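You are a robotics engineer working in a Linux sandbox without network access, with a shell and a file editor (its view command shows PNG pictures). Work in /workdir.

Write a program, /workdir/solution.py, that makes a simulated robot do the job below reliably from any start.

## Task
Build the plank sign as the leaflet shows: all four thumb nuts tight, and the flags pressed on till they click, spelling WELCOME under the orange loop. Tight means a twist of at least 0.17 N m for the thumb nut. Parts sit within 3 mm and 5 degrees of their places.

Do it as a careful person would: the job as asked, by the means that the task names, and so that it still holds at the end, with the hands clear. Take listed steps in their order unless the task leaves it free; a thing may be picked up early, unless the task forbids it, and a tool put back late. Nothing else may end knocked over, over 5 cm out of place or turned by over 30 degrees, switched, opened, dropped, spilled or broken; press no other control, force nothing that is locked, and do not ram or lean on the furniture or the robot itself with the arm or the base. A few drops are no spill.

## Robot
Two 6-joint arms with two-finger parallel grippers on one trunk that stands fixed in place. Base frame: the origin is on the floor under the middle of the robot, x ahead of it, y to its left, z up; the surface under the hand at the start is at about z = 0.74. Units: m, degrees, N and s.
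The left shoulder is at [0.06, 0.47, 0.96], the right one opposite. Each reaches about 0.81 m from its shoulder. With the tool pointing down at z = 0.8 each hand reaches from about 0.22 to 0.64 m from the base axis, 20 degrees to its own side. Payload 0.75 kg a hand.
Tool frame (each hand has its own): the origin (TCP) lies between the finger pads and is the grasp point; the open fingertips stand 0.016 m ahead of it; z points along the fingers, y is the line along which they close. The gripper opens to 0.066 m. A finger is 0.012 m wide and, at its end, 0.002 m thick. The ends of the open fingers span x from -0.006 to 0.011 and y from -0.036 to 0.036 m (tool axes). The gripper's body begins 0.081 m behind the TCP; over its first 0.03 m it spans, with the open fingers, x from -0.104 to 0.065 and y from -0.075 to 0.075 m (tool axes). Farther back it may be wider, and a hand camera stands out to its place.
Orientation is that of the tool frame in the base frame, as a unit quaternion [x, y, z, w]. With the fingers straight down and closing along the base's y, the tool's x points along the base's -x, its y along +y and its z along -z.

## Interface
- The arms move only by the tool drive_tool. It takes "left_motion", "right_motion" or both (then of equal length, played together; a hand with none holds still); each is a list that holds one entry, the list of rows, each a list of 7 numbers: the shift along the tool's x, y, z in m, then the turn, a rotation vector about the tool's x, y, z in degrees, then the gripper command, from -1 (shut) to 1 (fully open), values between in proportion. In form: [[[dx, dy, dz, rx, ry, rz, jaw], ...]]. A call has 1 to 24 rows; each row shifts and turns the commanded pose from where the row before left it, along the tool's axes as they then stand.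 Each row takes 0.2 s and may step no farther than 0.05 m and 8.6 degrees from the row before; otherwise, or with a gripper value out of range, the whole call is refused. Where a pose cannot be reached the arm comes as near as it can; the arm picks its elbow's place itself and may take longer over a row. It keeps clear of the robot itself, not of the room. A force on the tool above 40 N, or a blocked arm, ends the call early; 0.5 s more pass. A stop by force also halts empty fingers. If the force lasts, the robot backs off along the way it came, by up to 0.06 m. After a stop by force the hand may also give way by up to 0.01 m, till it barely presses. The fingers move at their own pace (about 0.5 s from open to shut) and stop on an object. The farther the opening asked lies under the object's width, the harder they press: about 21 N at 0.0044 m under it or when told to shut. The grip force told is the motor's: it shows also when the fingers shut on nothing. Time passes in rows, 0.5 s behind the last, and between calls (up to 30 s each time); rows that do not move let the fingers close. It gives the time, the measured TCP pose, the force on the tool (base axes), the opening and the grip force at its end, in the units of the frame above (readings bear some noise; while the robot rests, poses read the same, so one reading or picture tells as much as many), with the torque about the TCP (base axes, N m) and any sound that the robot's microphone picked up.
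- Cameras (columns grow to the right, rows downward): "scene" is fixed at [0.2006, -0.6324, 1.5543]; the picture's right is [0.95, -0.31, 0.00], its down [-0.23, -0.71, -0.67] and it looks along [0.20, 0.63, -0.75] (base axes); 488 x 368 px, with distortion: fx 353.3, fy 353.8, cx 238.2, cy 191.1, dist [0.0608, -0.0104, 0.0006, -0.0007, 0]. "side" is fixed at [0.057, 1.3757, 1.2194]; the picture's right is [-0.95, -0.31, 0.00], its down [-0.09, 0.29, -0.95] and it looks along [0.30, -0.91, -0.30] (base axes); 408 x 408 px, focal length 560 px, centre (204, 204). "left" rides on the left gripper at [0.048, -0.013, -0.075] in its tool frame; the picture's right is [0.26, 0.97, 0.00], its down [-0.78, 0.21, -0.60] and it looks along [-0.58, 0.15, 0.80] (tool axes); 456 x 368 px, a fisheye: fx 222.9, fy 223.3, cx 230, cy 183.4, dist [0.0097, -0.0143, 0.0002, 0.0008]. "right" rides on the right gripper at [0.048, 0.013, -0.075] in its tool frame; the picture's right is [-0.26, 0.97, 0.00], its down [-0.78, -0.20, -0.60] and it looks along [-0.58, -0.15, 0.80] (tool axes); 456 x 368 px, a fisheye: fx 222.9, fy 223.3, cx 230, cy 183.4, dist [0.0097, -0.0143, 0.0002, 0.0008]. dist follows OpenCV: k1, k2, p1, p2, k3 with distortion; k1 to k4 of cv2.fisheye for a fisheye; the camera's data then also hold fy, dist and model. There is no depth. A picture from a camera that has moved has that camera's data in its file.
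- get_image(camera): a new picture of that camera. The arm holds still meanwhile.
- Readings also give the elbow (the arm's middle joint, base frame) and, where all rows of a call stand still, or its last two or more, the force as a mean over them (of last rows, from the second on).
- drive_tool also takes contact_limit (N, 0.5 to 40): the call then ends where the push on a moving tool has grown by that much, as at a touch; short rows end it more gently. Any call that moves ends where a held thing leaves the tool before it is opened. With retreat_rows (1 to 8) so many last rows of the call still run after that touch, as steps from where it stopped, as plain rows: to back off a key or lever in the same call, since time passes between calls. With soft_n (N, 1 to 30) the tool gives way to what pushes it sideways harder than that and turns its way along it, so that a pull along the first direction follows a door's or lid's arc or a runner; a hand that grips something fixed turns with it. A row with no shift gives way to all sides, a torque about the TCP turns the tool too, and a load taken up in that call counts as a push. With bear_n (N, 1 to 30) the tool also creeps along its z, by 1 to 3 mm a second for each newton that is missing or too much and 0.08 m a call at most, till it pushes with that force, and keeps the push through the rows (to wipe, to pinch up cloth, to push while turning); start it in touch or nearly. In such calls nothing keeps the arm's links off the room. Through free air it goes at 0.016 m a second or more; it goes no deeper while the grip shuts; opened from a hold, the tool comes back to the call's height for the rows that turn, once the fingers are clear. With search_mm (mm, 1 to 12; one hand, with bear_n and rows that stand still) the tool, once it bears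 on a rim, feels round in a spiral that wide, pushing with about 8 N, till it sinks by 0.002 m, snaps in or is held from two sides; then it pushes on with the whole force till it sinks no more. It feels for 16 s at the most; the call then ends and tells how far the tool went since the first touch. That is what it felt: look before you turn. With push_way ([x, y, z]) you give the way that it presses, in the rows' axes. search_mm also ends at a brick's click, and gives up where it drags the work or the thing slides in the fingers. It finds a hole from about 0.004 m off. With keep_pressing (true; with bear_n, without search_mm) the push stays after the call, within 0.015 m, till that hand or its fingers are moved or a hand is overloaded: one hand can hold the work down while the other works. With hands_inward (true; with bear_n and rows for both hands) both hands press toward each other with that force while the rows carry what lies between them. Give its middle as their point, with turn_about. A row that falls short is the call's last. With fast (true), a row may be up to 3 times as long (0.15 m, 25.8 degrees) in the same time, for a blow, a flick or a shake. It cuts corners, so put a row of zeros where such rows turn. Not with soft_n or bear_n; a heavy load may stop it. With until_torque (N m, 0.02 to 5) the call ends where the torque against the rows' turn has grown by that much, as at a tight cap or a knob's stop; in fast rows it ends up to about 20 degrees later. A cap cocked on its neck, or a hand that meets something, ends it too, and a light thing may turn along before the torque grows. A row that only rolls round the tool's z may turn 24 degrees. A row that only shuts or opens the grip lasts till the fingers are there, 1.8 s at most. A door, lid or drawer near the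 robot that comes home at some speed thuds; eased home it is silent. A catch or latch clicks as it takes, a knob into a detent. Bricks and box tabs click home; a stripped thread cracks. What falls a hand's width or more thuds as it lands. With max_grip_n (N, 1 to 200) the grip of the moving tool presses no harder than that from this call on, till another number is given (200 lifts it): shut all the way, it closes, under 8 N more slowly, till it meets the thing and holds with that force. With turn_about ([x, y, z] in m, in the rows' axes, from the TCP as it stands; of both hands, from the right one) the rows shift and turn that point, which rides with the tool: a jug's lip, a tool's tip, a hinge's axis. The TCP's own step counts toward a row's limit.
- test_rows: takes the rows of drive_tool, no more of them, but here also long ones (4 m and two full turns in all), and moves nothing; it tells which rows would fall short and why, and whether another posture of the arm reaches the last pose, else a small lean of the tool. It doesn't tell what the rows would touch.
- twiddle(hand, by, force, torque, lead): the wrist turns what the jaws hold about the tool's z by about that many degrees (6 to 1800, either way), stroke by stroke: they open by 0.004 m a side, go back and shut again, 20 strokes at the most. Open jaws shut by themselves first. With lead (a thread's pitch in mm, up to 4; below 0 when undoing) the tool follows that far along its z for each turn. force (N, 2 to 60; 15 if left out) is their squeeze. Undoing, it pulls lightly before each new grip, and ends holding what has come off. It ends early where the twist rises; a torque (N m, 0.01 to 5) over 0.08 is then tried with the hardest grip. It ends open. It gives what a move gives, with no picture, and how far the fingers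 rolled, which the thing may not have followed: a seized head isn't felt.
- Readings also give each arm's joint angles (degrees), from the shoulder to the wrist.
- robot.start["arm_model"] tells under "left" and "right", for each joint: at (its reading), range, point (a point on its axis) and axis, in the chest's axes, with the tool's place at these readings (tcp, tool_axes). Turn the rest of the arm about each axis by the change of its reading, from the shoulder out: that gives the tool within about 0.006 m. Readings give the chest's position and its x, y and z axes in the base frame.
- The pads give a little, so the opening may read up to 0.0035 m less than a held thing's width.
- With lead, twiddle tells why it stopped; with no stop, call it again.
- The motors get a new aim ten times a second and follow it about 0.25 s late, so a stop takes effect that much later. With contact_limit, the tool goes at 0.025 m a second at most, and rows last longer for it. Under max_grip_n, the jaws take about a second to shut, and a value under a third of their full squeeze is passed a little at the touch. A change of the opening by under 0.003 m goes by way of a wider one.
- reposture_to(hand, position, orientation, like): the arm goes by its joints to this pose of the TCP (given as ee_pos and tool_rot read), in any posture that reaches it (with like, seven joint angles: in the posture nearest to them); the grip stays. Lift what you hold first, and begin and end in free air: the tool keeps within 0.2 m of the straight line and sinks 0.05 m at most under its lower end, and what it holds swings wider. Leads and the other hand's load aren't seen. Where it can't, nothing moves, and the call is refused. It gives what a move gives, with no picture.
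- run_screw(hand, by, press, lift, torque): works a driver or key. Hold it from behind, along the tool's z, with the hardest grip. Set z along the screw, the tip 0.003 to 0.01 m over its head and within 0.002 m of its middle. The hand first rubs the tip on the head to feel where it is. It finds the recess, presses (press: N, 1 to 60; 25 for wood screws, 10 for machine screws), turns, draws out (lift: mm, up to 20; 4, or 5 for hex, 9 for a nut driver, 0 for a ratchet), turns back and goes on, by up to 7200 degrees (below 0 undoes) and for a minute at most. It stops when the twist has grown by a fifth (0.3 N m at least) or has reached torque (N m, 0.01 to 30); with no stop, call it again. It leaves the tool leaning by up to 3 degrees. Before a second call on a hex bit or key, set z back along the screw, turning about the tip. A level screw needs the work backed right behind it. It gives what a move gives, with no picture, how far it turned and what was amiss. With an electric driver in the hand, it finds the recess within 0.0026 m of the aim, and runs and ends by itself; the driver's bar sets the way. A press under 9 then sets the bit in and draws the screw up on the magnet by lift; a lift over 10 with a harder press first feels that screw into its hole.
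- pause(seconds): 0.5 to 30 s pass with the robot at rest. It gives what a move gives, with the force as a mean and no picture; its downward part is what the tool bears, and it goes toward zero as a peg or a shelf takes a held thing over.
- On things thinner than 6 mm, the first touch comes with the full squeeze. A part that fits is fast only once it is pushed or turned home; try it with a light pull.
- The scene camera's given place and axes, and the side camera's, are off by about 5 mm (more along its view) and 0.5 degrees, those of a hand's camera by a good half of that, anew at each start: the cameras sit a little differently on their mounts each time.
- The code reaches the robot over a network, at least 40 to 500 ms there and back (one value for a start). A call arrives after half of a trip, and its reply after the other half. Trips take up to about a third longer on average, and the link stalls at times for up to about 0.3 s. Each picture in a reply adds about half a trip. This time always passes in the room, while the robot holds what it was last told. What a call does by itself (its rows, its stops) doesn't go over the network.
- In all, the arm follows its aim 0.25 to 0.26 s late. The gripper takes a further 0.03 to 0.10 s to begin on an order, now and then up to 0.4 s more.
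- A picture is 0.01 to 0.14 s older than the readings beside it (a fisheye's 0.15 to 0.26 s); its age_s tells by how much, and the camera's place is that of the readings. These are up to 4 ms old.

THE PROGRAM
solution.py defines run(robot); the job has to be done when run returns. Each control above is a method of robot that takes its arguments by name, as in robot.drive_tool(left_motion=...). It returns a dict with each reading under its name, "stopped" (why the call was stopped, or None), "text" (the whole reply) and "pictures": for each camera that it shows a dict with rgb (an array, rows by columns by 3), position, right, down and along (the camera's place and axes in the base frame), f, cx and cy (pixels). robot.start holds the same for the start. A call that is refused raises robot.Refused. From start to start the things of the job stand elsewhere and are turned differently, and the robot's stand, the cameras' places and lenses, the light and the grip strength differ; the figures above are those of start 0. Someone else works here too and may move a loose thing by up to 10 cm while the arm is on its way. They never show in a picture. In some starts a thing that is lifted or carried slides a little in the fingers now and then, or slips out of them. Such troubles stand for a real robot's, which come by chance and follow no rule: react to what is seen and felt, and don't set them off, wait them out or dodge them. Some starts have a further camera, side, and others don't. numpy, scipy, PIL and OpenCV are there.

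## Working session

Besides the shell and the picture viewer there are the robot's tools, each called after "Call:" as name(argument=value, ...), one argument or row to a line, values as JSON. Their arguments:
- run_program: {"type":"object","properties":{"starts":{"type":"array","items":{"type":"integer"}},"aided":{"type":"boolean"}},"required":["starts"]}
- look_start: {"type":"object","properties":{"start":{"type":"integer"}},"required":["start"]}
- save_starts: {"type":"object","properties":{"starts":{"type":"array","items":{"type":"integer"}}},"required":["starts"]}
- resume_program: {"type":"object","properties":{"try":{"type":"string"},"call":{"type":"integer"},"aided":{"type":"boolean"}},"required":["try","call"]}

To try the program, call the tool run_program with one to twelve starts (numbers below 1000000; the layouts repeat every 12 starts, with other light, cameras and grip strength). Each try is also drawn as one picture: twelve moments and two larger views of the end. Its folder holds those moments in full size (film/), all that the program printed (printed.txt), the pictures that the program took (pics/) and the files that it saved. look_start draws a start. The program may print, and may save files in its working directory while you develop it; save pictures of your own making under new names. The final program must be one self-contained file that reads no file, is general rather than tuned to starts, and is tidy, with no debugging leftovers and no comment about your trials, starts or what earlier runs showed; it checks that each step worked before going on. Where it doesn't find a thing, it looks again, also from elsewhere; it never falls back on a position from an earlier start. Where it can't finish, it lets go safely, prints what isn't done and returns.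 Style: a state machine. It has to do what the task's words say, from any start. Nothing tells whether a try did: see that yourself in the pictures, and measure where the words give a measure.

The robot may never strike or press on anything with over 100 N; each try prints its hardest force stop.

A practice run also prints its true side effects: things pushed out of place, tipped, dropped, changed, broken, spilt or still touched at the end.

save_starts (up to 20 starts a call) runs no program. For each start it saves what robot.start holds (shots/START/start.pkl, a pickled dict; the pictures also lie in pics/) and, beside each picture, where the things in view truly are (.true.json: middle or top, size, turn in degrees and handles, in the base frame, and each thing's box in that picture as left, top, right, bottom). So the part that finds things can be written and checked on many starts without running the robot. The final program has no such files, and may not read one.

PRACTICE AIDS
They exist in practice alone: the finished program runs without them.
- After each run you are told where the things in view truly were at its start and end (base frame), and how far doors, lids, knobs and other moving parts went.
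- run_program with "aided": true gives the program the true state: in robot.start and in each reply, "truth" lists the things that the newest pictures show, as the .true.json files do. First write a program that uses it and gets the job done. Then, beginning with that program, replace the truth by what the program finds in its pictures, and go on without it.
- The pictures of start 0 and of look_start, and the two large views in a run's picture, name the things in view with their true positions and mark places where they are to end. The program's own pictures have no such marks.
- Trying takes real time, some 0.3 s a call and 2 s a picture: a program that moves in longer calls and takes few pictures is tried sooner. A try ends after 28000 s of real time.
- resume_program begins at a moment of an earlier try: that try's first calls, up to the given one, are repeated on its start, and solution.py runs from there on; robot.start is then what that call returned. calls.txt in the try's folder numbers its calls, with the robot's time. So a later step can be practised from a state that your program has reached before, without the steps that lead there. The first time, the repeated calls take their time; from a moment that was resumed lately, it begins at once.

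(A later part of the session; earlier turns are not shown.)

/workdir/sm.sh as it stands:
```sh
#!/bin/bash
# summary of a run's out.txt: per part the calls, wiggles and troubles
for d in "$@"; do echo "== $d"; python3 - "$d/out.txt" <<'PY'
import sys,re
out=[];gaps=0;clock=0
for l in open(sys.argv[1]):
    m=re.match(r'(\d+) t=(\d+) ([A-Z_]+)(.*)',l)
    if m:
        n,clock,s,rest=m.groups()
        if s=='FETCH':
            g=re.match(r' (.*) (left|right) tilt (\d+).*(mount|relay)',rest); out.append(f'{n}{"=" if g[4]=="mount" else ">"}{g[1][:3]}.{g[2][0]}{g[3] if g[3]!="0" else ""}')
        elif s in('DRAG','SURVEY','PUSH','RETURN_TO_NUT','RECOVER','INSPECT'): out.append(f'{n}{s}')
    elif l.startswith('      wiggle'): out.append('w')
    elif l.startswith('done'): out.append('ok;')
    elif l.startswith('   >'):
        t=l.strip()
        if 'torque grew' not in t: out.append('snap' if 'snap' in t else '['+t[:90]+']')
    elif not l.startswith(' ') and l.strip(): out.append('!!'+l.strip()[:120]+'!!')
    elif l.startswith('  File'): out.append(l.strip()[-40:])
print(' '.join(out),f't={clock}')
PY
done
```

Call:
run_program(
  starts=[78,79,80,81,82,83,84,85,86,87],
  aided=true,
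)

```text
start 78: the program ran to its end; ended at 2839 s after 1538 calls; force stops 0; side effects: none; picture: runs/043_start78/film.png
truly, at the start (base frame, m): sign backing board middle [0.498, 0.11, 0.758], turned -91.0 degrees; purple plank middle [0.449, 0.406, 0.76], turned -5.0 degrees; black plank middle [0.463, 0.474, 0.764], turned -5.0 degrees; green plank middle [0.443, 0.339, 0.76], turned -5.0 degrees; end strap middle [0.384, 0.542, 0.758], turned -95.0 degrees; end strap middle [0.544, 0.529, 0.758], turned -95.0 degrees; thumb nut middle [0.386, -0.062, 0.746], turned 180.0 degrees; thumb nut middle [0.267, -0.364, 0.746], turned -16.0 degrees; thumb nut middle [0.348, 0.097, 0.746], turned 151.0 degrees; thumb nut middle [0.308, -0.053, 0.746], turned -70.0 degrees; orange letter flag middle [0.456, -0.26, 0.75], turned -63.0 degrees; cream letter flag middle [0.353, -0.153, 0.75], turned -86.0 degrees; purple letter flag middle [0.5, -0.188, 0.75], turned 145.0 degrees; green letter flag middle [0.387, -0.247, 0.75], turned 26.0 degrees; yellow letter flag middle [0.638, -0.089, 0.746], turned -44.0 degrees; pink letter flag middle [0.425, -0.397, 0.746], turned -29.0 degrees
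truly, at the end (base frame, m): sign backing board middle [0.376, 0.107, 0.758], turned -88.0 degrees; purple plank middle [0.398, 0.107, 0.758], turned 92.0 degrees; black plank middle [0.356, 0.099, 0.762], turned -88.0 degrees; green plank middle [0.315, 0.106, 0.758], turned 92.0 degrees; end strap middle [0.361, -0.036, 0.764], turned 93.0 degrees; end strap middle [0.352, 0.25, 0.764], turned -89.0 degrees; thumb nut middle [0.319, -0.038, 0.773], turned 25.0 degrees; thumb nut middle [0.403, -0.035, 0.773], turned -137.0 degrees; thumb nut middle [0.393, 0.251, 0.773], turned -132.0 degrees; thumb nut middle [0.309, 0.248, 0.773], turned -8.0 degrees; orange letter flag middle [0.349, 0.215, 0.768], turned -89.0 degrees; cream letter flag middle [0.35, 0.179, 0.768], turned -88.0 degrees; purple letter flag middle [0.351, 0.143, 0.768], turned -89.0 degrees; green letter flag middle [0.353, 0.107, 0.768], turned -88.0 degrees; yellow letter flag middle [0.354, 0.071, 0.768], turned -88.0 degrees; pink letter flag middle [0.355, 0.035, 0.768], turned -88.0 degrees
setbacks 0 todo 0

start 79: the program ran to its end; ended at 2909 s after 1606 calls; force stops 0; side effects: none; picture: runs/043_start79/film.png
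truly, at the start (base frame, m): sign backing board middle [0.495, 0.194, 0.758], turned -179.0 degrees; purple plank middle [0.43, 0.409, 0.76], turned 2.0 degrees; black plank middle [0.436, 0.478, 0.764], turned 2.0 degrees; green plank middle [0.432, 0.341, 0.76], turned 2.0 degrees; end strap middle [0.351, 0.537, 0.758], turned -88.0 degrees; end strap middle [0.511, 0.542, 0.758], turned -88.0 degrees; thumb nut middle [0.634, -0.086, 0.746], turned 24.0 degrees; thumb nut middle [0.382, -0.057, 0.746], turned -37.0 degrees; thumb nut middle [0.603, -0.038, 0.746], turned 153.0 degrees; thumb nut middle [0.412, -0.348, 0.746], turned 179.0 degrees; orange letter flag middle [0.483, 0.063, 0.746], turned 158.0 degrees; cream letter flag middle [0.285, -0.009, 0.746], turned 164.0 degrees; purple letter flag middle [0.457, -0.035, 0.746], turned -74.0 degrees; green letter flag middle [0.364, 0.064, 0.746], turned 172.0 degrees; yellow letter flag middle [0.27, -0.351, 0.746], turned -24.0 degrees; pink letter flag middle [0.378, -0.418, 0.746], turned -129.0 degrees
truly, at the end (base frame, m): sign backing board middle [0.395, 0.101, 0.758], turned -97.0 degrees; purple plank middle [0.417, 0.099, 0.758], turned 83.0 degrees; black plank middle [0.374, 0.096, 0.762], turned -97.0 degrees; green plank middle [0.334, 0.108, 0.758], turned 84.0 degrees; end strap middle [0.36, -0.039, 0.764], turned 83.0 degrees; end strap middle [0.392, 0.245, 0.764], turned -97.0 degrees; thumb nut middle [0.317, -0.034, 0.773], turned -107.0 degrees; thumb nut middle [0.35, 0.25, 0.773], turned 78.0 degrees; thumb nut middle [0.528, -0.24, 0.75], turned -100.0 degrees; thumb nut middle [0.433, 0.241, 0.773], turned -88.0 degrees; orange letter flag middle [0.391, -0.144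, 0.75], turned -90.0 degrees; cream letter flag middle [0.374, -0.204, 0.75], turned 135.0 degrees; purple letter flag middle [0.455, -0.143, 0.75], turned 135.0 degrees; green letter flag middle [0.33, -0.143, 0.75], turned -179.0 degrees; yellow letter flag middle [0.27, -0.351, 0.746], turned -24.0 degrees; pink letter flag middle [0.378, -0.418, 0.746], turned -129.0 degrees
setbacks 8 todo 8

start 80: the program ran to its end; ended at 2887 s after 1558 calls; force stops 0; side effects: none; picture: runs/043_start80/film.png
truly, at the start (base frame, m): sign backing board middle [0.484, 0.006, 0.758], turned -170.0 degrees; purple plank middle [0.429, 0.3, 0.76], turned -1.0 degrees; black plank middle [0.439, 0.368, 0.764], turned -1.0 degrees; green plank middle [0.427, 0.232, 0.76], turned -1.0 degrees; end strap middle [0.356, 0.432, 0.758], turned -91.0 degrees; end strap middle [0.516, 0.428, 0.758], turned -91.0 degrees; thumb nut middle [0.508, -0.256, 0.75], turned 45.0 degrees; thumb nut middle [0.544, -0.393, 0.75], turned 179.0 degrees; thumb nut middle [0.324, -0.232, 0.75], turned 150.0 degrees; thumb nut middle [0.477, -0.159, 0.746], turned 128.0 degrees; orange letter flag middle [0.356, -0.51, 0.746], turned -76.0 degrees; cream letter flag middle [0.441, -0.444, 0.746], turned 134.0 degrees; purple letter flag middle [0.699, -0.272, 0.746], turned -173.0 degrees; green letter flag middle [0.286, -0.469, 0.746], turned -146.0 degrees; yellow letter flag middle [0.279, -0.13, 0.746], turned -159.0 degrees; pink letter flag middle [0.383, -0.262, 0.75], turned 142.0 degrees
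truly, at the end (base frame, m): sign backing board middle [0.346, 0.025, 0.758], turned -88.0 degrees; purple plank middle [0.368, 0.026, 0.758], turned 92.0 degrees; black plank middle [0.325, 0.017, 0.762], turned -88.0 degrees; green plank middle [0.285, 0.024, 0.758], turned 92.0 degrees; end strap middle [0.331, -0.118, 0.764], turned 92.0 degrees; end strap middle [0.32, 0.167, 0.764], turned -88.0 degrees; thumb nut middle [0.362, 0.169, 0.773], turned 101.0 degrees; thumb nut middle [0.374, -0.117, 0.773], turned 99.0 degrees; thumb nut middle [0.29, -0.12, 0.773], turned -9.0 degrees; thumb nut middle [0.278, 0.166, 0.773], turned -137.0 degrees; orange letter flag middle [0.318, 0.133, 0.768], turned -88.0 degrees; cream letter flag middle [0.327, -0.083, 0.768], turned -87.0 degrees; purple letter flag middle [0.321, 0.061, 0.768], turned -88.0 degrees; green letter flag middle [0.322, 0.025, 0.768], turned -87.0 degrees; yellow letter flag middle [0.324, -0.011, 0.768], turned -87.0 degrees; pink letter flag middle [0.325, -0.047, 0.768], turned -88.0 degrees
setbacks 1 todo 0

start 81: the program ran to its end; ended at 912 s after 443 calls; force stops 0; side effects: none; picture: runs/043_start81/film.png
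truly, at the start (base frame, m): sign backing board middle [0.481, 0.09, 0.758], turned -85.0 degrees; purple plank middle [0.439, 0.405, 0.76], turned -8.0 degrees; black plank middle [0.457, 0.471, 0.764], turned -8.0 degrees; green plank middle [0.429, 0.338, 0.76], turned -8.0 degrees; end strap middle [0.383, 0.545, 0.758], turned -98.0 degrees; end strap middle [0.541, 0.522, 0.758], turned -98.0 degrees; thumb nut middle [0.335, -0.019, 0.746], turned 32.0 degrees; thumb nut middle [0.279, -0.39, 0.746], turned -70.0 degrees; thumb nut middle [0.609, -0.054, 0.746], turned 170.0 degrees; thumb nut middle [0.405, -0.294, 0.75], turned 127.0 degrees; orange letter flag middle [0.572, -0.268, 0.75], turned -3.0 degrees; cream letter flag middle [0.443, -0.205, 0.75], turned 131.0 degrees; purple letter flag middle [0.613, 0.093, 0.746], turned 20.0 degrees; green letter flag middle [0.412, -0.368, 0.746], turned 8.0 degrees; yellow letter flag middle [0.538, -0.206, 0.75], turned -14.0 degrees; pink letter flag middle [0.269, -0.162, 0.746], turned 46.0 degrees
truly, at the end (base frame, m): sign backing board middle [0.38, 0.088, 0.758], turned -90.0 degrees; purple plank middle [0.437, 0.172, 0.757], turned 46.0 degrees; black plank middle [0.457, 0.471, 0.764], turned -8.0 degrees; green plank middle [0.429, 0.338, 0.76], turned -8.0 degrees; end strap middle [0.383, 0.545, 0.758], turned -98.0 degrees; end strap middle [0.541, 0.522, 0.758], turned -98.0 degrees; thumb nut middle [0.38, -0.127, 0.75], turned 37.0 degrees; thumb nut middle [0.279, -0.39, 0.746], turned -70.0 degrees; thumb nut middle [0.609, -0.054, 0.746], turned 170.0 degrees; thumb nut middle [0.405, -0.294, 0.75], turned 127.0 degrees; orange letter flag middle [0.572, -0.268, 0.75], turned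 -3.0 degrees; cream letter flag middle [0.443, -0.205, 0.75], turned 131.0 degrees; purple letter flag middle [0.613, 0.093, 0.746], turned 20.0 degrees; green letter flag middle [0.412, -0.368, 0.746], turned 8.0 degrees; yellow letter flag middle [0.538, -0.206, 0.75], turned -14.0 degrees; pink letter flag middle [0.269, -0.162, 0.746], turned 46.0 degrees
setbacks 8 todo 16

start 82: the program ran to its end; ended at 2971 s after 1529 calls; force stops 0; side effects: none; picture: runs/043_start82/film.png
truly, at the start (base frame, m): sign backing board middle [0.481, 0.034, 0.758], turned -87.0 degrees; purple plank middle [0.47, 0.326, 0.76], turned 4.0 degrees; black plank middle [0.473, 0.395, 0.764], turned 4.0 degrees; green plank middle [0.475, 0.259, 0.76], turned 4.0 degrees; end strap middle [0.385, 0.45, 0.758], turned -86.0 degrees; end strap middle [0.545, 0.463, 0.758], turned -86.0 degrees; thumb nut middle [0.285, 0.081, 0.746], turned 135.0 degrees; thumb nut middle [0.275, -0.153, 0.746], turned -79.0 degrees; thumb nut middle [0.393, -0.322, 0.75], turned -35.0 degrees; thumb nut middle [0.452, -0.32, 0.75], turned -29.0 degrees; orange letter flag middle [0.624, -0.155, 0.746], turned 23.0 degrees; cream letter flag middle [0.645, -0.256, 0.746], turned -25.0 degrees; purple letter flag middle [0.63, -0.087, 0.746], turned 141.0 degrees; green letter flag middle [0.298, -0.475, 0.746], turned 8.0 degrees; yellow letter flag middle [0.346, 0.009, 0.746], turned -12.0 degrees; pink letter flag middle [0.339, -0.167, 0.746], turned -90.0 degrees
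truly, at the end (base frame, m): sign backing board middle [0.35, 0.03, 0.758], turned -93.0 degrees; purple plank middle [0.372, 0.029, 0.758], turned 87.0 degrees; black plank middle [0.329, 0.023, 0.762], turned -93.0 degrees; green plank middle [0.289, 0.033, 0.758], turned 87.0 degrees; end strap middle [0.323, -0.112, 0.764], turned 87.0 degrees; end strap middle [0.337, 0.174, 0.764], turned -93.0 degrees; thumb nut middle [0.295, 0.176, 0.773], turned -161.0 degrees; thumb nut middle [0.379, 0.172, 0.773], turned -61.0 degrees; thumb nut middle [0.281, -0.11, 0.773], turned 119.0 degrees; thumb nut middle [0.365, -0.114, 0.773], turned -110.0 degrees; orange letter flag middle [0.332, 0.14, 0.768], turned -94.0 degrees; cream letter flag middle [0.322, -0.076, 0.768], turned -92.0 degrees; purple letter flag middle [0.329, 0.068, 0.768], turned -92.0 degrees; green letter flag middle [0.327, 0.032, 0.768], turned -93.0 degrees; yellow letter flag middle [0.325, -0.004, 0.768], turned -93.0 degrees; pink letter flag middle [0.323, -0.04, 0.768], turned -94.0 degrees
setbacks 1 todo 0

start 83: the program ran to its end; ended at 945 s after 427 calls; force stops 0; side effects: none; picture: runs/043_start83/film.png
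truly, at the start (base frame, m): sign backing board middle [0.489, 0.045, 0.758], turned 1.0 degrees; purple plank middle [0.449, 0.268, 0.76], turned 9.0 degrees; black plank middle [0.447, 0.337, 0.764], turned 9.0 degrees; green plank middle [0.459, 0.201, 0.76], turned 9.0 degrees; end strap middle [0.355, 0.385, 0.758], turned -81.0 degrees; end strap middle [0.513, 0.409, 0.758], turned -81.0 degrees; thumb nut middle [0.267, -0.393, 0.746], turned 24.0 degrees; thumb nut middle [0.257, -0.228, 0.746], turned 110.0 degrees; thumb nut middle [0.57, -0.211, 0.75], turned 57.0 degrees; thumb nut middle [0.612, -0.157, 0.746], turned 137.0 degrees; orange letter flag middle [0.545, -0.469, 0.746], turned 45.0 degrees; cream letter flag middle [0.529, -0.317, 0.75], turned 56.0 degrees; purple letter flag middle [0.509, -0.125, 0.746], turned 24.0 degrees; green letter flag middle [0.338, -0.087, 0.746], turned -31.0 degrees; yellow letter flag middle [0.334, -0.451, 0.746], turned 66.0 degrees; pink letter flag middle [0.374, -0.324, 0.75], turned -176.0 degrees
truly, at the end (base frame, m): sign backing board middle [0.377, 0.077, 0.759], turned -2.0 degrees; purple plank middle [0.449, 0.268, 0.76], turned 9.0 degrees; black plank middle [0.447, 0.337, 0.764], turned 9.0 degrees; green plank middle [0.459, 0.201, 0.76], turned 9.0 degrees; end strap middle [0.355, 0.385, 0.758], turned -81.0 degrees; end strap middle [0.513, 0.409, 0.758], turned -81.0 degrees; thumb nut middle [0.267, -0.393, 0.746], turned 24.0 degrees; thumb nut middle [0.257, -0.228, 0.746], turned 110.0 degrees; thumb nut middle [0.57, -0.211, 0.75], turned 57.0 degrees; thumb nut middle [0.612, -0.157, 0.746], turned 137.0 degrees; orange letter flag middle [0.545, -0.469, 0.746], turned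 45.0 degrees; cream letter flag middle [0.529, -0.317, 0.75], turned 56.0 degrees; purple letter flag middle [0.507, -0.249, 0.75], turned 46.0 degrees; green letter flag middle [0.343, -0.247, 0.75], turned -44.0 degrees; yellow letter flag middle [0.334, -0.451, 0.746], turned 66.0 degrees; pink letter flag middle [0.374, -0.324, 0.75], turned -176.0 degrees
setbacks 8 todo 16

start 84: the program ran to its end; ended at 4606 s after 2022 calls; force stops 0; side effects: none; picture: runs/043_start84/film.png
truly, at the start (base frame, m): sign backing board middle [0.471, 0.174, 0.758], turned -89.0 degrees; purple plank middle [0.447, 0.467, 0.76], turned 0.0 degrees; black plank middle [0.455, 0.535, 0.764], turned 0.0 degrees; green plank middle [0.447, 0.399, 0.76], turned 0.0 degrees; end strap middle [0.372, 0.597, 0.758], turned -90.0 degrees; end strap middle [0.532, 0.597, 0.758], turned -90.0 degrees; thumb nut middle [0.384, -0.134, 0.75], turned -50.0 degrees; thumb nut middle [0.418, -0.025, 0.746], turned -91.0 degrees; thumb nut middle [0.402, -0.219, 0.75], turned -142.0 degrees; thumb nut middle [0.318, -0.167, 0.75], turned -176.0 degrees; orange letter flag middle [0.339, 0.089, 0.746], turned 107.0 degrees; cream letter flag middle [0.626, 0.09, 0.746], turned -93.0 degrees; purple letter flag middle [0.423, -0.368, 0.746], turned -102.0 degrees; green letter flag middle [0.537, -0.315, 0.746], turned 79.0 degrees; yellow letter flag middle [0.288, -0.353, 0.746], turned -90.0 degrees; pink letter flag middle [0.487, -0.101, 0.75], turned 134.0 degrees
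truly, at the end (base frame, m): sign backing board middle [0.355, 0.153, 0.758], turned -91.0 degrees; purple plank middle [0.377, 0.153, 0.758], turned 89.0 degrees; black plank middle [0.334, 0.146, 0.762], turned -91.0 degrees; green plank middle [0.294, 0.154, 0.758], turned 89.0 degrees; end strap middle [0.333, 0.011, 0.764], turned -91.0 degrees; end strap middle [0.337, 0.296, 0.764], turned -91.0 degrees; thumb nut middle [0.379, 0.296, 0.773], turned -62.0 degrees; thumb nut middle [0.295, 0.297, 0.773], turned -38.0 degrees; thumb nut middle [0.291, 0.011, 0.773], turned 7.0 degrees; thumb nut middle [0.375, 0.01, 0.773], turned 115.0 degrees; orange letter flag middle [0.333, 0.262, 0.768], turned -92.0 degrees; cream letter flag middle [0.33, 0.046, 0.768], turned -90.0 degrees; purple letter flag middle [0.332, 0.19, 0.768], turned -91.0 degrees; green letter flag middle [0.331, 0.154, 0.768], turned -91.0 degrees; yellow letter flag middle [0.331, 0.118, 0.768], turned -90.0 degrees; pink letter flag middle [0.331, 0.082, 0.768], turned -90.0 degrees
setbacks 2 todo 0

start 85: the program ran to its end; ended at 3078 s after 1564 calls; force stops 0; side effects: none; picture: runs/043_start85/film.png
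truly, at the start (base frame, m): sign backing board middle [0.481, 0.013, 0.758], turned -89.0 degrees; purple plank middle [0.454, 0.286, 0.76], turned 0.0 degrees; black plank middle [0.463, 0.354, 0.764], turned 0.0 degrees; green plank middle [0.454, 0.218, 0.76], turned 0.0 degrees; end strap middle [0.38, 0.417, 0.758], turned -90.0 degrees; end strap middle [0.54, 0.416, 0.758], turned -90.0 degrees; thumb nut middle [0.645, -0.102, 0.746], turned -152.0 degrees; thumb nut middle [0.296, 0.044, 0.746], turned 8.0 degrees; thumb nut middle [0.349, -0.314, 0.75], turned -152.0 degrees; thumb nut middle [0.413, -0.313, 0.75], turned -58.0 degrees; orange letter flag middle [0.555, -0.402, 0.75], turned -13.0 degrees; cream letter flag middle [0.486, -0.41, 0.75], turned -64.0 degrees; purple letter flag middle [0.503, -0.326, 0.75], turned -139.0 degrees; green letter flag middle [0.327, -0.238, 0.75], turned 144.0 degrees; yellow letter flag middle [0.613, -0.159, 0.746], turned -121.0 degrees; pink letter flag middle [0.309, -0.048, 0.746], turned 111.0 degrees
truly, at the end (base frame, m): sign backing board middle [0.329, -0.025, 0.758], turned -91.0 degrees; purple plank middle [0.351, -0.027, 0.758], turned 89.0 degrees; black plank middle [0.308, -0.034, 0.762], turned -91.0 degrees; green plank middle [0.268, -0.024, 0.758], turned 89.0 degrees; end strap middle [0.306, -0.168, 0.764], turned 89.0 degrees; end strap middle [0.311, 0.118, 0.764], turned -91.0 degrees; thumb nut middle [0.348, -0.169, 0.773], turned 120.0 degrees; thumb nut middle [0.27, 0.119, 0.773], turned 121.0 degrees; thumb nut middle [0.354, 0.117, 0.773], turned -147.0 degrees; thumb nut middle [0.264, -0.167, 0.773], turned 124.0 degrees; orange letter flag middle [0.307, 0.082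, 0.768], turned -92.0 degrees; cream letter flag middle [0.307, 0.046, 0.768], turned -91.0 degrees; purple letter flag middle [0.306, 0.01, 0.768], turned -91.0 degrees; green letter flag middle [0.305, -0.026, 0.768], turned -91.0 degrees; yellow letter flag middle [0.305, -0.062, 0.768], turned -91.0 degrees; pink letter flag middle [0.304, -0.098, 0.768], turned -91.0 degrees
setbacks 0 todo 0

start 86: the program ran to its end; ended at 3439 s after 1598 calls; force stops 0; side effects: none; picture: runs/043_start86/film.png
truly, at the start (base frame, m): sign backing board middle [0.454, 0.047, 0.758], turned -8.0 degrees; purple plank middle [0.464, 0.273, 0.76], turned -1.0 degrees; black plank middle [0.46, 0.528, 0.748], turned 168.0 degrees; green plank middle [0.462, 0.205, 0.76], turned -1.0 degrees; end strap middle [0.392, 0.405, 0.758], turned -91.0 degrees; end strap middle [0.552, 0.401, 0.758], turned -91.0 degrees; thumb nut middle [0.61, -0.158, 0.746], turned -37.0 degrees; thumb nut middle [0.406, -0.362, 0.75], turned 155.0 degrees; thumb nut middle [0.258, -0.055, 0.746], turned 19.0 degrees; thumb nut middle [0.317, -0.239, 0.75], turned 63.0 degrees; orange letter flag middle [0.331, -0.358, 0.75], turned -138.0 degrees; cream letter flag middle [0.464, -0.226, 0.75], turned -48.0 degrees; purple letter flag middle [0.519, -0.31, 0.75], turned -128.0 degrees; green letter flag middle [0.549, -0.388, 0.75], turned 50.0 degrees; yellow letter flag middle [0.28, -0.134, 0.746], turned -169.0 degrees; pink letter flag middle [0.396, -0.462, 0.746], turned -93.0 degrees
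truly, at the end (base frame, m): sign backing board middle [0.307, -0.008, 0.758], turned 91.0 degrees; purple plank middle [0.286, -0.009, 0.758], turned 91.0 degrees; black plank middle [0.327, 0.002, 0.762], turned 91.0 degrees; green plank middle [0.369, -0.006, 0.758], turned 91.0 degrees; end strap middle [0.325, 0.136, 0.764], turned -90.0 degrees; end strap middle [0.328, -0.15, 0.764], turned 91.0 degrees; thumb nut middle [0.283, 0.135, 0.773], turned 73.0 degrees; thumb nut middle [0.287, -0.151, 0.773], turned 17.0 degrees; thumb nut middle [0.371, -0.15, 0.773], turned -100.0 degrees; thumb nut middle [0.367, 0.136, 0.773], turned 147.0 degrees; orange letter flag middle [0.331, -0.115, 0.768], turned 91.0 degrees; cream letter flag middle [0.328, 0.101, 0.768], turned 90.0 degrees; purple letter flag middle [0.33, -0.043, 0.768], turned 90.0 degrees; green letter flag middle [0.33, -0.007, 0.768], turned 91.0 degrees; yellow letter flag middle [0.329, 0.029, 0.768], turned 91.0 degrees; pink letter flag middle [0.329, 0.065, 0.768], turned 91.0 degrees
setbacks 0 todo 0

start 87: the program ran to its end; ended at 3378 s after 1577 calls; force stops 0; side effects: none; picture: runs/043_start87/film.png
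truly, at the start (base frame, m): sign backing board middle [0.495, 0.099, 0.758], turned -93.0 degrees; purple plank middle [0.438, 0.389, 0.76], turned -3.0 degrees; black plank middle [0.455, 0.589, 0.748], turned 0.0 degrees; green plank middle [0.435, 0.321, 0.76], turned -3.0 degrees; end strap middle [0.368, 0.522, 0.758], turned -93.0 degrees; end strap middle [0.528, 0.515, 0.758], turned -93.0 degrees; thumb nut middle [0.539, -0.344, 0.746], turned 10.0 degrees; thumb nut middle [0.37, -0.033, 0.746], turned -125.0 degrees; thumb nut middle [0.493, -0.25, 0.75], turned -90.0 degrees; thumb nut middle [0.355, 0.124, 0.746], turned -136.0 degrees; orange letter flag middle [0.264, -0.167, 0.746], turned 161.0 degrees; cream letter flag middle [0.312, -0.428, 0.746], turned -24.0 degrees; purple letter flag middle [0.635, -0.262, 0.746], turned 85.0 degrees; green letter flag middle [0.416, -0.402, 0.746], turned -129.0 degrees; yellow letter flag middle [0.377, -0.299, 0.75], turned 30.0 degrees; pink letter flag middle [0.339, 0.039, 0.746], turned 122.0 degrees
truly, at the end (base frame, m): sign backing board middle [0.393, 0.096, 0.758], turned -93.0 degrees; purple plank middle [0.415, 0.096, 0.758], turned 87.0 degrees; black plank middle [0.372, 0.09, 0.762], turned -93.0 degrees; green plank middle [0.332, 0.1, 0.758], turned 87.0 degrees; end strap middle [0.366, -0.046, 0.764], turned 87.0 degrees; end strap middle [0.381, 0.241, 0.764], turned -93.0 degrees; thumb nut middle [0.324, -0.043, 0.773], turned 123.0 degrees; thumb nut middle [0.338, 0.242, 0.773], turned -42.0 degrees; thumb nut middle [0.422, 0.238, 0.773], turned -63.0 degrees; thumb nut middle [0.408, -0.047, 0.773], turned 118.0 degrees; orange letter flag middle [0.376, 0.206,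 0.768], turned -93.0 degrees; cream letter flag middle [0.364, -0.01, 0.768], turned -92.0 degrees; purple letter flag middle [0.372, 0.134, 0.768], turned -93.0 degrees; green letter flag middle [0.37, 0.098, 0.768], turned -93.0 degrees; yellow letter flag middle [0.368, 0.062, 0.768], turned -93.0 degrees; pink letter flag middle [0.366, 0.026, 0.768], turned -93.0 degrees
setbacks 1 todo 0
```

```bash
cd /workdir; cat tr.sh; ./tr.sh runs/043_* | cut -c1-170
```

```text
#!/bin/bash
# troubles only
for d in "$@"; do echo "== ${d##*_}: $(./sm.sh $d | tail -1 | sed 's/stopped in row [0-9]* (\([a-z]*\) hand)/\1/g; s/; the commanded pose[^]!]*//g; s/\[>[0-9]*  | [a-z]*: the held[^]]*\] //g' | tr ' ' '\n' | awk '{printf "%s ",$0}' | sed -E 's/[0-9]+[=>][a-zA-Z]+\.[lr][0-9]* (w |snap )?(snap |w )?ok; //g; s/[0-9]+SURVEY //g; s/[0-9]+RECOVER //g')"; done
== start78: 44>nut.r 53>nut.r 63>nut.r24 77DRAG 93DRAG 146>bla.l 331>nut.r 539>nut.r 959>nut.r8 1173>W.r 1224>E.r 1266>L.r8 1315>C.r 1360>O.r37 1531INSPECT !!the sign is 
== start79: 44>L.r8 66>W.r31 90>C.r16 103>E.r 116>nut.r 125DRAG 140DRAG 152DRAG 165DRAG 231>bla.l 437>nut.r 668>nut.r 874>nut.r37 884=nut.r w w w w w w ok; 1251>nut.r37 1
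== start80: 44>O.r 57DRAG 70DRAG 87DRAG 268>str.l 306>nut.r 513>nut.r 1081>W.r !!fetch: the W is not where it was!! 1129>W.r 1139=W.l w w snap ok; 1204>E.r 1262>L.r31 131
== start81: 44>E.r16 54>nut.r 66DRAG 79DRAG 99=pur.l !!present: left: the held thing left the tool!! 155DRAG !!drag: the board is not where it was!! 202DRAG !!drag: the b
== start82: 44>M.r 53>O.r8 64>nut.l 77DRAG 92DRAG 272>str.l 501>nut.r 883=nut.r w w w ok; 1118>W.r24 1161>E.r !!fetch: the E is not where it was!! 1208>E.r 1255>L.r37 152
== start83: 44>L.r8 57>C.r 67DRAG 80DRAG [>84 right hand out of reach, approached as far as the arm can: row 3 (row 3: the arm would] !!drag: the right hand fell short!! 
== start84: 44>W.l16 57>nut.r8 72DRAG 87DRAG 156>bla.l 351>nut.r8 !!fetch: the nut is not where it was!! 398>nut.r8 616>nut.r8 880=nut.r w w w w !!thread: the nut does no
== start85: 44>M.r 56>nut.r8 70DRAG 87DRAG 102=pur.l w w w ok; 348>str.l8 386>nut.r8 609>nut.r8 984>nut.r37 1200>W.r8 1338>C.r8 1350=C.r w w snap ok; 1557INSPECT !!the si
== start86: 44>O.r 53>nut.r 65DRAG 83DRAG 96DRAG 107DRAG 124DRAG 136DRAG 290>str.l 745>nut.r 946>nut.r24 959=nut.l w w w ok; 1210=E.r w w snap ok; 1330=C.r w w snap ok; 1
== start87: 44>M.r8 54>nut.l24 65>nut.r 75DRAG 89DRAG 260>str.l 300>nut.r !!fetch: the nut is not where it was!! 346>nut.r 556>nut.r 1227>W.r 1272>E.r 1331>L.r16 1395>C.r
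```

```bash
cd /workdir; for s in 79 81 83; do echo == $s; grep -nE '^[a-z_]+: ' runs/043_start$s/out.txt | cut -c1-150; done; sed -n '/^99 t=/,$p' runs/043_start81/out.txt | cut -c1-210 | head -70
```

```text
== 79
93:done: purple plank
123:done: black plank
160:done: green plank
178:done: strap
196:done: strap
349:done: nut
481:done: nut
679:done: nut
693:present: stopped in row 8 (right hand): the held thing left the tool; the commanded pose is now the measured one
700:fetch: the nut is not where it was
703:survey: not all parts are to be seen
709:choose: the nut is not to be seen
716:fetch: the nut is not where it was
723:fetch: the nut is not where it was
726:survey: not all parts are to be seen
742:turn_over: stopped in row 9 (right hand): the held thing left the tool; the commanded pose is now the measured one
== 81
38:present: stopped in row 19 (left hand): the held thing left the tool; the commanded pose is now the measured one
46:drag: the board is not where it was
55:drag: the board is not where it was
63:drag: the board is not where it was
71:drag: the board is not where it was
79:drag: the board is not where it was
87:drag: the board is not where it was
95:drag: the board is not where it was
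== 83
29:drag: the right hand fell short
38:drag: the right hand fell short
47:drag: the right hand fell short
56:drag: the right hand fell short
65:drag: the right hand fell short
74:drag: the right hand fell short
83:drag: the right hand fell short
92:drag: the right hand fell short
99 t=188 CHOOSE
99 t=188 FETCH purple plank left tilt 0 open 16 cost 0.2 from [439.5 407.4 764.7] to [403.7 91.7 760.4] mount
  102 look purple m1.00/142 mv[3.8 -0.2 -1.3 0.0] err[4.3 2.2 -0.6 -0.1] F[-6.7 1.2 2.8]
  104 look purple m1.00/136 mv[0.3 -0.2 0.4 -0.0] err[4.6 2.0 -0.2 -0.1] F[-8.5 0.9 3.4]
      shut 39.8 of 41.0 F[-8.6 2.0 1.0]
107 t=200 PRESENT
   >108  | stopped in row 19 (left hand): the held thing left the tool; the commanded pose is now the measured 
present: stopped in row 19 (left hand): the held thing left the tool; the commanded pose is now the measured one
108 t=204 RECOVER
114 t=212 SURVEY
    bo m0.36 E m0.99 E m0.98 C m0.99 O m0.94 L m0.98 W m0.94 M m0.94 pu m0.99 gr m0.97 bl m0.90 st m0.96 st m0.95 nu m0.94 nu m0.94 nu m0.91 nu m0.92 cpu 53
155 t=272 CHOOSE
155 t=272 MAKE_WAY
155 t=272 DRAG left tilt 0 of 1 [398.5 635.5 172.2] -> [377.5 641.5 170.8]
  158 look board m0.60/119 mv[0.1 -0.6 -1.1 -0.1]  F[-13.6 -2.4 0.1]
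drag: the board is not where it was
158 t=308 RECOVER
161 t=312 SURVEY
    bo m0.31 C m0.98 E m0.98 E m0.99 M m0.94 O m0.91 L m0.97 pu m0.97 W m0.91 gr m0.98 bl m0.92 st m0.94 st m0.94 nu m1.00 nu m0.94 nu m0.92 nu m0.91 cpu 54
202 t=372 CHOOSE
202 t=372 MAKE_WAY
202 t=372 DRAG left tilt 0 of 1 [390.7 636.3 171.9] -> [381.7 639.1 171.4]
  205 look board m0.68/122 mv[1.5 -0.6 -0.0 0.2]  F[-13.1 -3.0 0.5]
  208 look board m0.61/98 mv[-1.5 -0.6 -0.7 0.3]  F[0.7 0.1 -5.7]
drag: the board is not where it was
208 t=411 RECOVER
211 t=416 SURVEY
    bo m0.34 C m0.99 E m0.99 M m0.96 O m0.92 L m0.98 E m0.99 pu m0.98 gr m0.98 W m0.90 bl m0.90 st m0.97 st m0.94 nu m1.00 nu m0.96 nu m0.92 nu m0.90 cpu 52
252 t=476 CHOOSE
252 t=476 MAKE_WAY
252 t=476 DRAG left tilt 0 of 1 [394.3 635.0 172.0] -> [392.2 635.4 171.8]
  255 look board m0.59/118 mv[0.2 1.2 2.5 -0.4]  F[-13.6 -3.3 1.0]
drag: the board is not where it was
255 t=512 RECOVER
258 t=516 SURVEY
    bo m0.33 E m1.00 E m0.99 L m0.98 C m0.98 W m0.95 O m0.92 M m0.93 pu m0.99 gr m0.97 bl m0.91 st m0.95 st m0.97 nu m1.00 nu m0.92 nu m0.91 nu m0.92 cpu 66
299 t=576 CHOOSE
299 t=576 MAKE_WAY
299 t=576 DRAG left tilt 12 of 2 [396.0 634.9 172.0] -> [427.8 725.7 210.3]
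  302 look board m0.61/159 mv[-7.2 3.1 -1.1 -0.0]  F[-9.4 -2.4 2.4]
drag: the board is not where it was
302 t=612 RECOVER
305 t=616 SURVEY
    bo m0.33 E m0.99 O m0.94 C m0.98 E m0.97 L m0.98 W m0.94 M m0.93 pu m0.99 gr m0.98 bl m0.90 st m0.95 nu m0.99 st m0.95 nu m0.92 nu m0.89 nu m0.95 cpu 51
346 t=677 CHOOSE
346 t=677 MAKE_WAY
346 t=677 DRAG left tilt 0 of 1 [396.2 635.0 172.1] -> [379.3 639.3 170.7]
  349 look board m0.58/120 mv[-0.8 1.2 1.0 -0.5]  F[-13.3 -2.9 1.6]
drag: the board is not where it was
349 t=712 RECOVER
352 t=717 SURVEY
    bo m0.33 E m0.99 E m0.98 C m0.99 M m0.95 L m0.97 O m0.93 pu m0.99 W m0.93 gr m0.97 bl m0.90 st m0.97 st m0.96 nu m0.97 nu m0.94 nu m0.88 nu m0.91 cpu 50
393 t=776 CHOOSE
393 t=776 MAKE_WAY
393 t=776 DRAG left tilt 0 of 1 [404.5 634.7 172.2] -> [394.5 637.6 171.5]
  396 look board m0.56/118 mv[-1.3 -0.5 -0.7 -0.1]  F[-14.4 -2.2 1.1]
drag: the board is not where it was
396 t=812 RECOVER
399 t=817 SURVEY
    bo m0.33 C m0.99 E m0.98 E m0.98 L m0.97 O m0.92 M m0.94 W m0.92 pu m0.96 gr m0.97 bl m0.90 st m0.96 st m0.95 nu m0.99 nu m0.94 nu m0.93 nu m0.90 cpu 52
440 t=876 CHOOSE
440 t=876 MAKE_WAY
440 t=876 DRAG left tilt 0 of 1 [540.1 615.6 172.1] -> [540.1 615.6 172.0]
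  443 look board m0.47/150 mv[1.2 3.1 1.3 1.3]  F[-8.5 -5.0 2.2]
drag: the board is not where it was
443 t=912 RECOVER
```

```bash
cd /workdir; cat src/drag.py; sed -n '/^67 t=/,$p' runs/043_start83/out.txt | cut -c1-260 | head -60
```

```text
BENCH = 0.36
GYRATION = 0.14
BOARD_RIM = np.array([(x, y) for x in np.linspace(-0.158, 0.158, 9) for y in (-0.063, 0.063)]
                     + [(x, y) for x in (-0.158, 0.158) for y in (-0.03, 0, 0.03)])

Pull = namedtuple('Pull', 'arm stud yaw tilt path')
Way = namedtuple('Way', 'state spent met pulls')


def turned_by(states, points):
    """Points of the board on the table; a state of the board is its x, y and turn."""
    cos, sin = np.cos(states[..., 2]), np.sin(states[..., 2])
    x, y = points[..., 0], points[..., 1]
    return states[..., :2] + np.stack([cos * x - sin * y, sin * x + cos * y], -1)


def trail(states, studs, targets, steps=12):
    """The states that the board goes through while one of its studs is drawn straight to a place."""
    path = [states]
    for left in range(steps, 0, -1):
        at = turned_by(path[-1], studs)
        step, around = (targets - at) / left, (at - path[-1][:, :2])[:, ::-1] * [-1, 1]
        turn = (around * step).sum(1, keepdims=True) / (GYRATION ** 2 + (around ** 2).sum(1, keepdims=True))
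        path.append(path[-1] + np.c_[step - around * turn, turn])


class Bench:
    """The place between the tray and the rack where the hands reach all of the board, and the way there."""

    def __init__(self, scene, arms):
        self.scene, self.arms = scene, arms
        self.state = np.r_[scene.board.T[:2, 3], heading(scene.board.T)]
        options = lift(Grid((max(scene.front + 0.045, 0.325), -0.15), (0.4, 0.35), 5 * MM).places.reshape(-1, 2), np.pi / 2)
        self.goal = options[(self.drawback(options) + np.abs(options[:, 0] - BENCH) / 10).argmin()]
        self.astray = self.apart(self.state, self.goal)

    def room(self, states):
        rim = turned_by(states[..., None, :], BOARD_RIM)
        return np.minimum(self.scene.tray.distance(rim), self.scene.rack.distance(rim)).min(-1)

    def drawback(self, states):
        """By how much a place lacks room, the studs lie too far from the hands and the middle from the left hand."""
        studs, (left, right) = turned_by(states[..., None, :], np.array(STUDS)), (arm.shoulder[:2] for arm in self.arms)
        far = np.linalg.norm(studs - np.where(studs[..., 1:] > states[..., None, 1:2], left, right), axis=-1).max(-1)
        return (np.maximum(0.024 - self.room(states), 0) + np.maximum(far - 0.54, 0)
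                + np.maximum(np.linalg.norm(states[..., :2] - left, axis=-1) - 0.52, 0) / 2)

    @staticmethod
    def apart(states, other):
        """How far the board's ends lie from where they do in another state, whichever way round it lies."""
        ends = np.array([(END, 0), (-END, 0)])
        now, then = turned_by(states[..., None, :], ends), turned_by(other, ends)
        return np.min([np.linalg.norm(now - then[::way], axis=-1).max(-1) for way in (1, -1)], axis=0)

    def in_the_way(self, path):
        """Which of the loose small parts the board comes near on each of these paths."""
        parts = [part for part in self.scene.loose if part.shape not in LONG
                 and not any(self.scene.is_threaded(part, seat) for name, seat in LEAFLET if name == part.name)]
        offsets = np.array([part.T[:2, 3] for part in parts]).reshape(-1, 2) - path[..., None, :2]
        local = turned_by((path * [0, 0, -1])[..., None, :], offsets)
        gap = np.minimum(BOARD.distance(local), HANGER.distance(local)).min(0) - [part.shape.radius for part in parts]
        return parts, gap < 0.014

    def extended(self, ways, studs, aims):
        """Each of these ways with one more pull, which draws a stud to an aim with the hand that suits it best."""
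        states, spent, met = (np.array(column) for column in list(zip(*ways))[:3])
        path = trail(states, studs, aims)
        turn, held = path[..., 2] - states[:, 2], turned_by(path, studs)
        depth = turned_by(path[..., None, :], BOARD.outline)[..., 0]
        back = max(turned_by(self.state, BOARD_RIM)[:, 0].max(), BACK - 0.03)
        excess = [min(self.room(self.state), 0.015) - self.room(path), depth.max(2) - back, 0.1 * (np.abs(turn) - 100 * DEG),
                  self.scene.front - 0.03 - depth.min(2), self.goal[0] - 0.015 - path[..., 0]]
        spent = spent + 1 + 3 * np.linalg.norm(held[-1] - held[0], axis=1)
        spent += sum(np.maximum(each, 0).max(0) for each in excess) / (2 * MM)
        hands, strains = [], []
        for arm in self.arms:
            lean = np.arctan2(*(held[0] - arm.shoulder[:2]).T[::-1])
            for tilt in (0, 12, 24, 34):
                tools = fingertips_at(lift(held[::4], TABLE + 0.024), (lean + turn[::4]) / DEG, tilt)
                strain = np.maximum(arm.strain(tools, REACH), arm.strain(raised(tools, HOVER), REACH + 0.01))
                hands.append((arm, lean - states[:, 2], tilt))
                strains.append(strain.max(0) + (tilt / 25) ** 2)
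        spent, met = spent + np.min(strains, axis=0), met | self.in_the_way(path[::2])[1]
        return [Way(path[-1, k], spent[k], met[k], ways[k].pulls + [Pull(arm, studs[k], yaws[k], tilt, path[:, k])])
                for k, (arm, yaws, tilt) in enumerate(hands[best] for best in np.argmin(strains, axis=0)) if spent[k] < 50]

    def plan(self, count=4000):
        """The few pulls that bring the board there best, found by trying many."""
        def cost(ways, scale):
            misses = self.apart(np.array([way.state for way in ways]), self.goal)
            return [way.spent + 0.7 * way.met.sum() for way in ways] + np.maximum(misses - 6 * MM, 0) / scale

        random, studs = np.random.default_rng(), np.array(STUDS)
        goals = turned_by(self.goal, studs)
        beam, plans = [Way(self.state, 0.0, self.in_the_way(self.state[None])[1] & False, [])], []
        for _ in range(4):
            ways = [beam[k] for k in random.integers(len(beam), size=count)]
            held = studs[random.integers(4, size=count)]
            places = turned_by(np.array([way.state for way in ways]), held)
            aims = np.where(random.random((count, 1)) < 0.6, goals[random.integers(4, size=count)], places)
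            ways = self.extended(ways, held, aims + random.choice([0.004, 0.02, 0.04, 0.08], (count, 1)) * random.normal(size=(count, 2)))
            if not ways:
                break
            ways = [ways[k] for k in cost(ways, 0.06).argsort()]
            cells = np.round([way.state / (0.015, 0.015, 4 * DEG) for way in ways])
            beam = [ways[k] for k in np.sort(np.unique(cells, return_index=True, axis=0)[1])[:500]]
            homes = np.vstack([goals[::1 if np.sin(way.state[2]) > 0 else -1] for way in beam])
            plans += ways + self.extended([way for way in beam for _ in studs], np.tile(studs, (len(beam), 1)), homes)
        if not plans:
            raise Trouble('no hand reaches the board')
        return plans[cost(plans, 4 * MM).argmin()].pulls

    def grasp(self, pull):
        """The grasp on a pull's stud, or on the nut that sits on it."""
        covered = [part for part in self.scene.mounted if part.distance(apply(self.scene.board.T, lift(pull.stud))) < 0]
        nut = any(part.shape is NUT for part in covered)
        tips = max([9 * MM] + [part.local[2, 3] + 3 * MM for part in covered if part.shape in LONG])
        T = fingertips_at(lift(pull.stud, tips), pull.yaw / DEG, pull.tilt)
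        return Grasp(T, 2 * (NUT.radius if nut else POST), 0.042 if nut else 0.032, 26 * MM - tips)
67 t=142 CHOOSE
67 t=142 MAKE_WAY
67 t=142 DRAG left tilt 0 of 4 [481.3 26.2 1.4] -> [367.0 63.0 -0.4]
  70 look board m0.85/162 mv[2.1 -0.2 -2.7 -0.4] err[-5.9 1.5 -2.8 0.1] F[-7.3 10.8 1.1]
  72 look board m0.81/91 mv[0.3 1.6 1.3 0.5] err[-5.7 3.1 -1.5 0.5] F[-0.1 -0.7 5.3]
      shut 5.0 of 6.0 F[-1.6 2.6 4.1]
  80 look board m0.84/88 mv[-2.7 -5.7 0.9 -2.4] err[-6.5 3.4 0.1 0.0] F[0.4 0.0 -7.5]
80 t=169 CHOOSE
80 t=169 MAKE_WAY
80 t=169 DRAG right tilt 0 of 3 [367.0 63.0 -0.4] -> [446.3 -7.4 41.3]
  83 look board m0.86/173 mv[-1.4 -0.4 -2.2 0.2] err[-7.9 3.0 -2.1 0.2] F[-4.8 -13.6 0.4]
   >84 right hand out of reach, approached as far as the arm can: row 3 (row 3: the arm would meet the robot's body; short by 0.005 m and 0.0 degrees) | 
drag: the right hand fell short
84 t=179 RECOVER
89 t=187 SURVEY
    bo m0.93 E m1.00 E m1.00 L m0.99 O m0.99 M m0.97 C m0.96 W m0.97 pu m0.96 gr m0.98 st m0.98 st m0.94 bl m0.91 nu m0.99 nu m0.92 nu m1.00 nu m0.94 cpu 54
130 t=252 CHOOSE
130 t=252 MAKE_WAY
130 t=252 DRAG right tilt 0 of 2 [368.4 57.4 -2.3] -> [497.4 23.6 36.5]
  132 look board m0.83/173 mv[-0.9 -0.2 -0.6 0.2] err[-8.8 0.7 -0.4 -0.1] F[-5.7 -12.6 -0.1]
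   >133 right hand out of reach, approached as far as the arm can: row 3 (row 3: the arm would meet the robot's body; short by 0.008 m and 0.0 degrees) | 
drag: the right hand fell short
133 t=288 RECOVER
138 t=296 SURVEY
    bo m0.92 E m1.00 L m1.00 E m0.99 M m0.98 C m0.99 O m0.98 W m0.97 pu m0.97 gr m0.98 st m0.98 st m0.96 bl m0.92 nu m1.00 nu m0.93 nu m0.92 nu m0.93 cpu 53
179 t=362 CHOOSE
179 t=362 MAKE_WAY
179 t=362 DRAG right tilt 0 of 2 [368.5 57.2 -2.3] -> [490.7 10.7 40.1]
  181 look board m0.86/172 mv[-0.4 -0.0 -0.8 0.2] err[-8.3 0.7 -0.6 -0.1] F[-4.3 -12.6 1.5]
   >182 right hand out of reach, approached as far as the arm can: row 3 (row 3: the arm would meet the robot's body; short by 0.007 m and 0.0 degrees) | 
drag: the right hand fell short
182 t=398 RECOVER
187 t=406 SURVEY
    bo m0.92 E m1.00 E m1.00 C m0.99 M m0.98 O m0.98 L m0.99 W m0.99 pu m0.98 gr m0.97 st m0.96 st m0.97 bl m0.92 nu m0.97 nu m0.93 nu m0.96 nu m0.91 cpu 53
228 t=471 CHOOSE
228 t=471 MAKE_WAY
228 t=471 DRAG right tilt 0 of 2 [368.3 57.5 -2.3] -> [495.4 25.7 35.2]
  230 look board m0.82/174 mv[-0.7 0.1 -1.8 0.1] err[-8.7 1.1 -1.5 -0.2] F[-5.3 -12.4 1.2]
   >231 right hand out of reach, approached as far as the arm can: row 2 (row 2: the arm would meet the robot's body; short by 0.005 m and 0.0 degrees) | 
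drag: the right hand fell short
231 t=507 RECOVER
236 t=515 SURVEY
    bo m0.92 E m1.00 E m1.00 L m0.99 M m0.99 O m0.99 C m0.96 W m0.98 pu m0.97 gr m0.98 st m0.97 st m0.97 bl m0.94 nu m0.95 nu m0.96 nu m0.92 nu m0.88 cpu 65
277 t=581 CHOOSE
277 t=581 MAKE_WAY
277 t=581 DRAG right tilt 0 of 2 [368.4 57.5 -2.3] -> [495.5 -5.0 46.7]
  279 look board m0.85/172 mv[-0.7 -0.3 -0.9 0.2] err[-8.5 0.7 -0.5 -0.1] F[-3.9 -13.7 1.7]
   >280 right hand out of reach, approached as far as the arm can: row 2 (row 2: the arm would meet the robot's body; short by 0.004 m and 0.0 degrees) | 
drag: the right hand fell short
280 t=617 RECOVER
285 t=624 SURVEY
    bo m0.92 M m0.99 E m0.99 C m0.99 L m1.00 E m0.99 O m0.97 W m0.98 pu m0.98 gr m0.98 st m0.97 st m0.95 bl m0.91 nu m0.93 nu m0.90 nu m0.97 nu m0.94 cpu 51
326 t=690 CHOOSE
326 t=690 MAKE_WAY
326 t=690 DRAG right tilt 0 of 2 [368.3 57.6 -2.3] -> [499.5 24.1 36.9]
  328 look board m0.83/173 mv[-0.7 -0.1 -1.0 0.2] err[-8.7 1.0 -0.5 -0.1] F[-1.8 -6.0 1.7]
   >329 right hand out of reach, approached as far as the arm can: row 3 (row 3: the arm would meet the robot's body; short by 0.008 m and 0.0 degrees) | 
drag: the right hand fell short
329 t=726 RECOVER
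334 t=734 SURVEY
```

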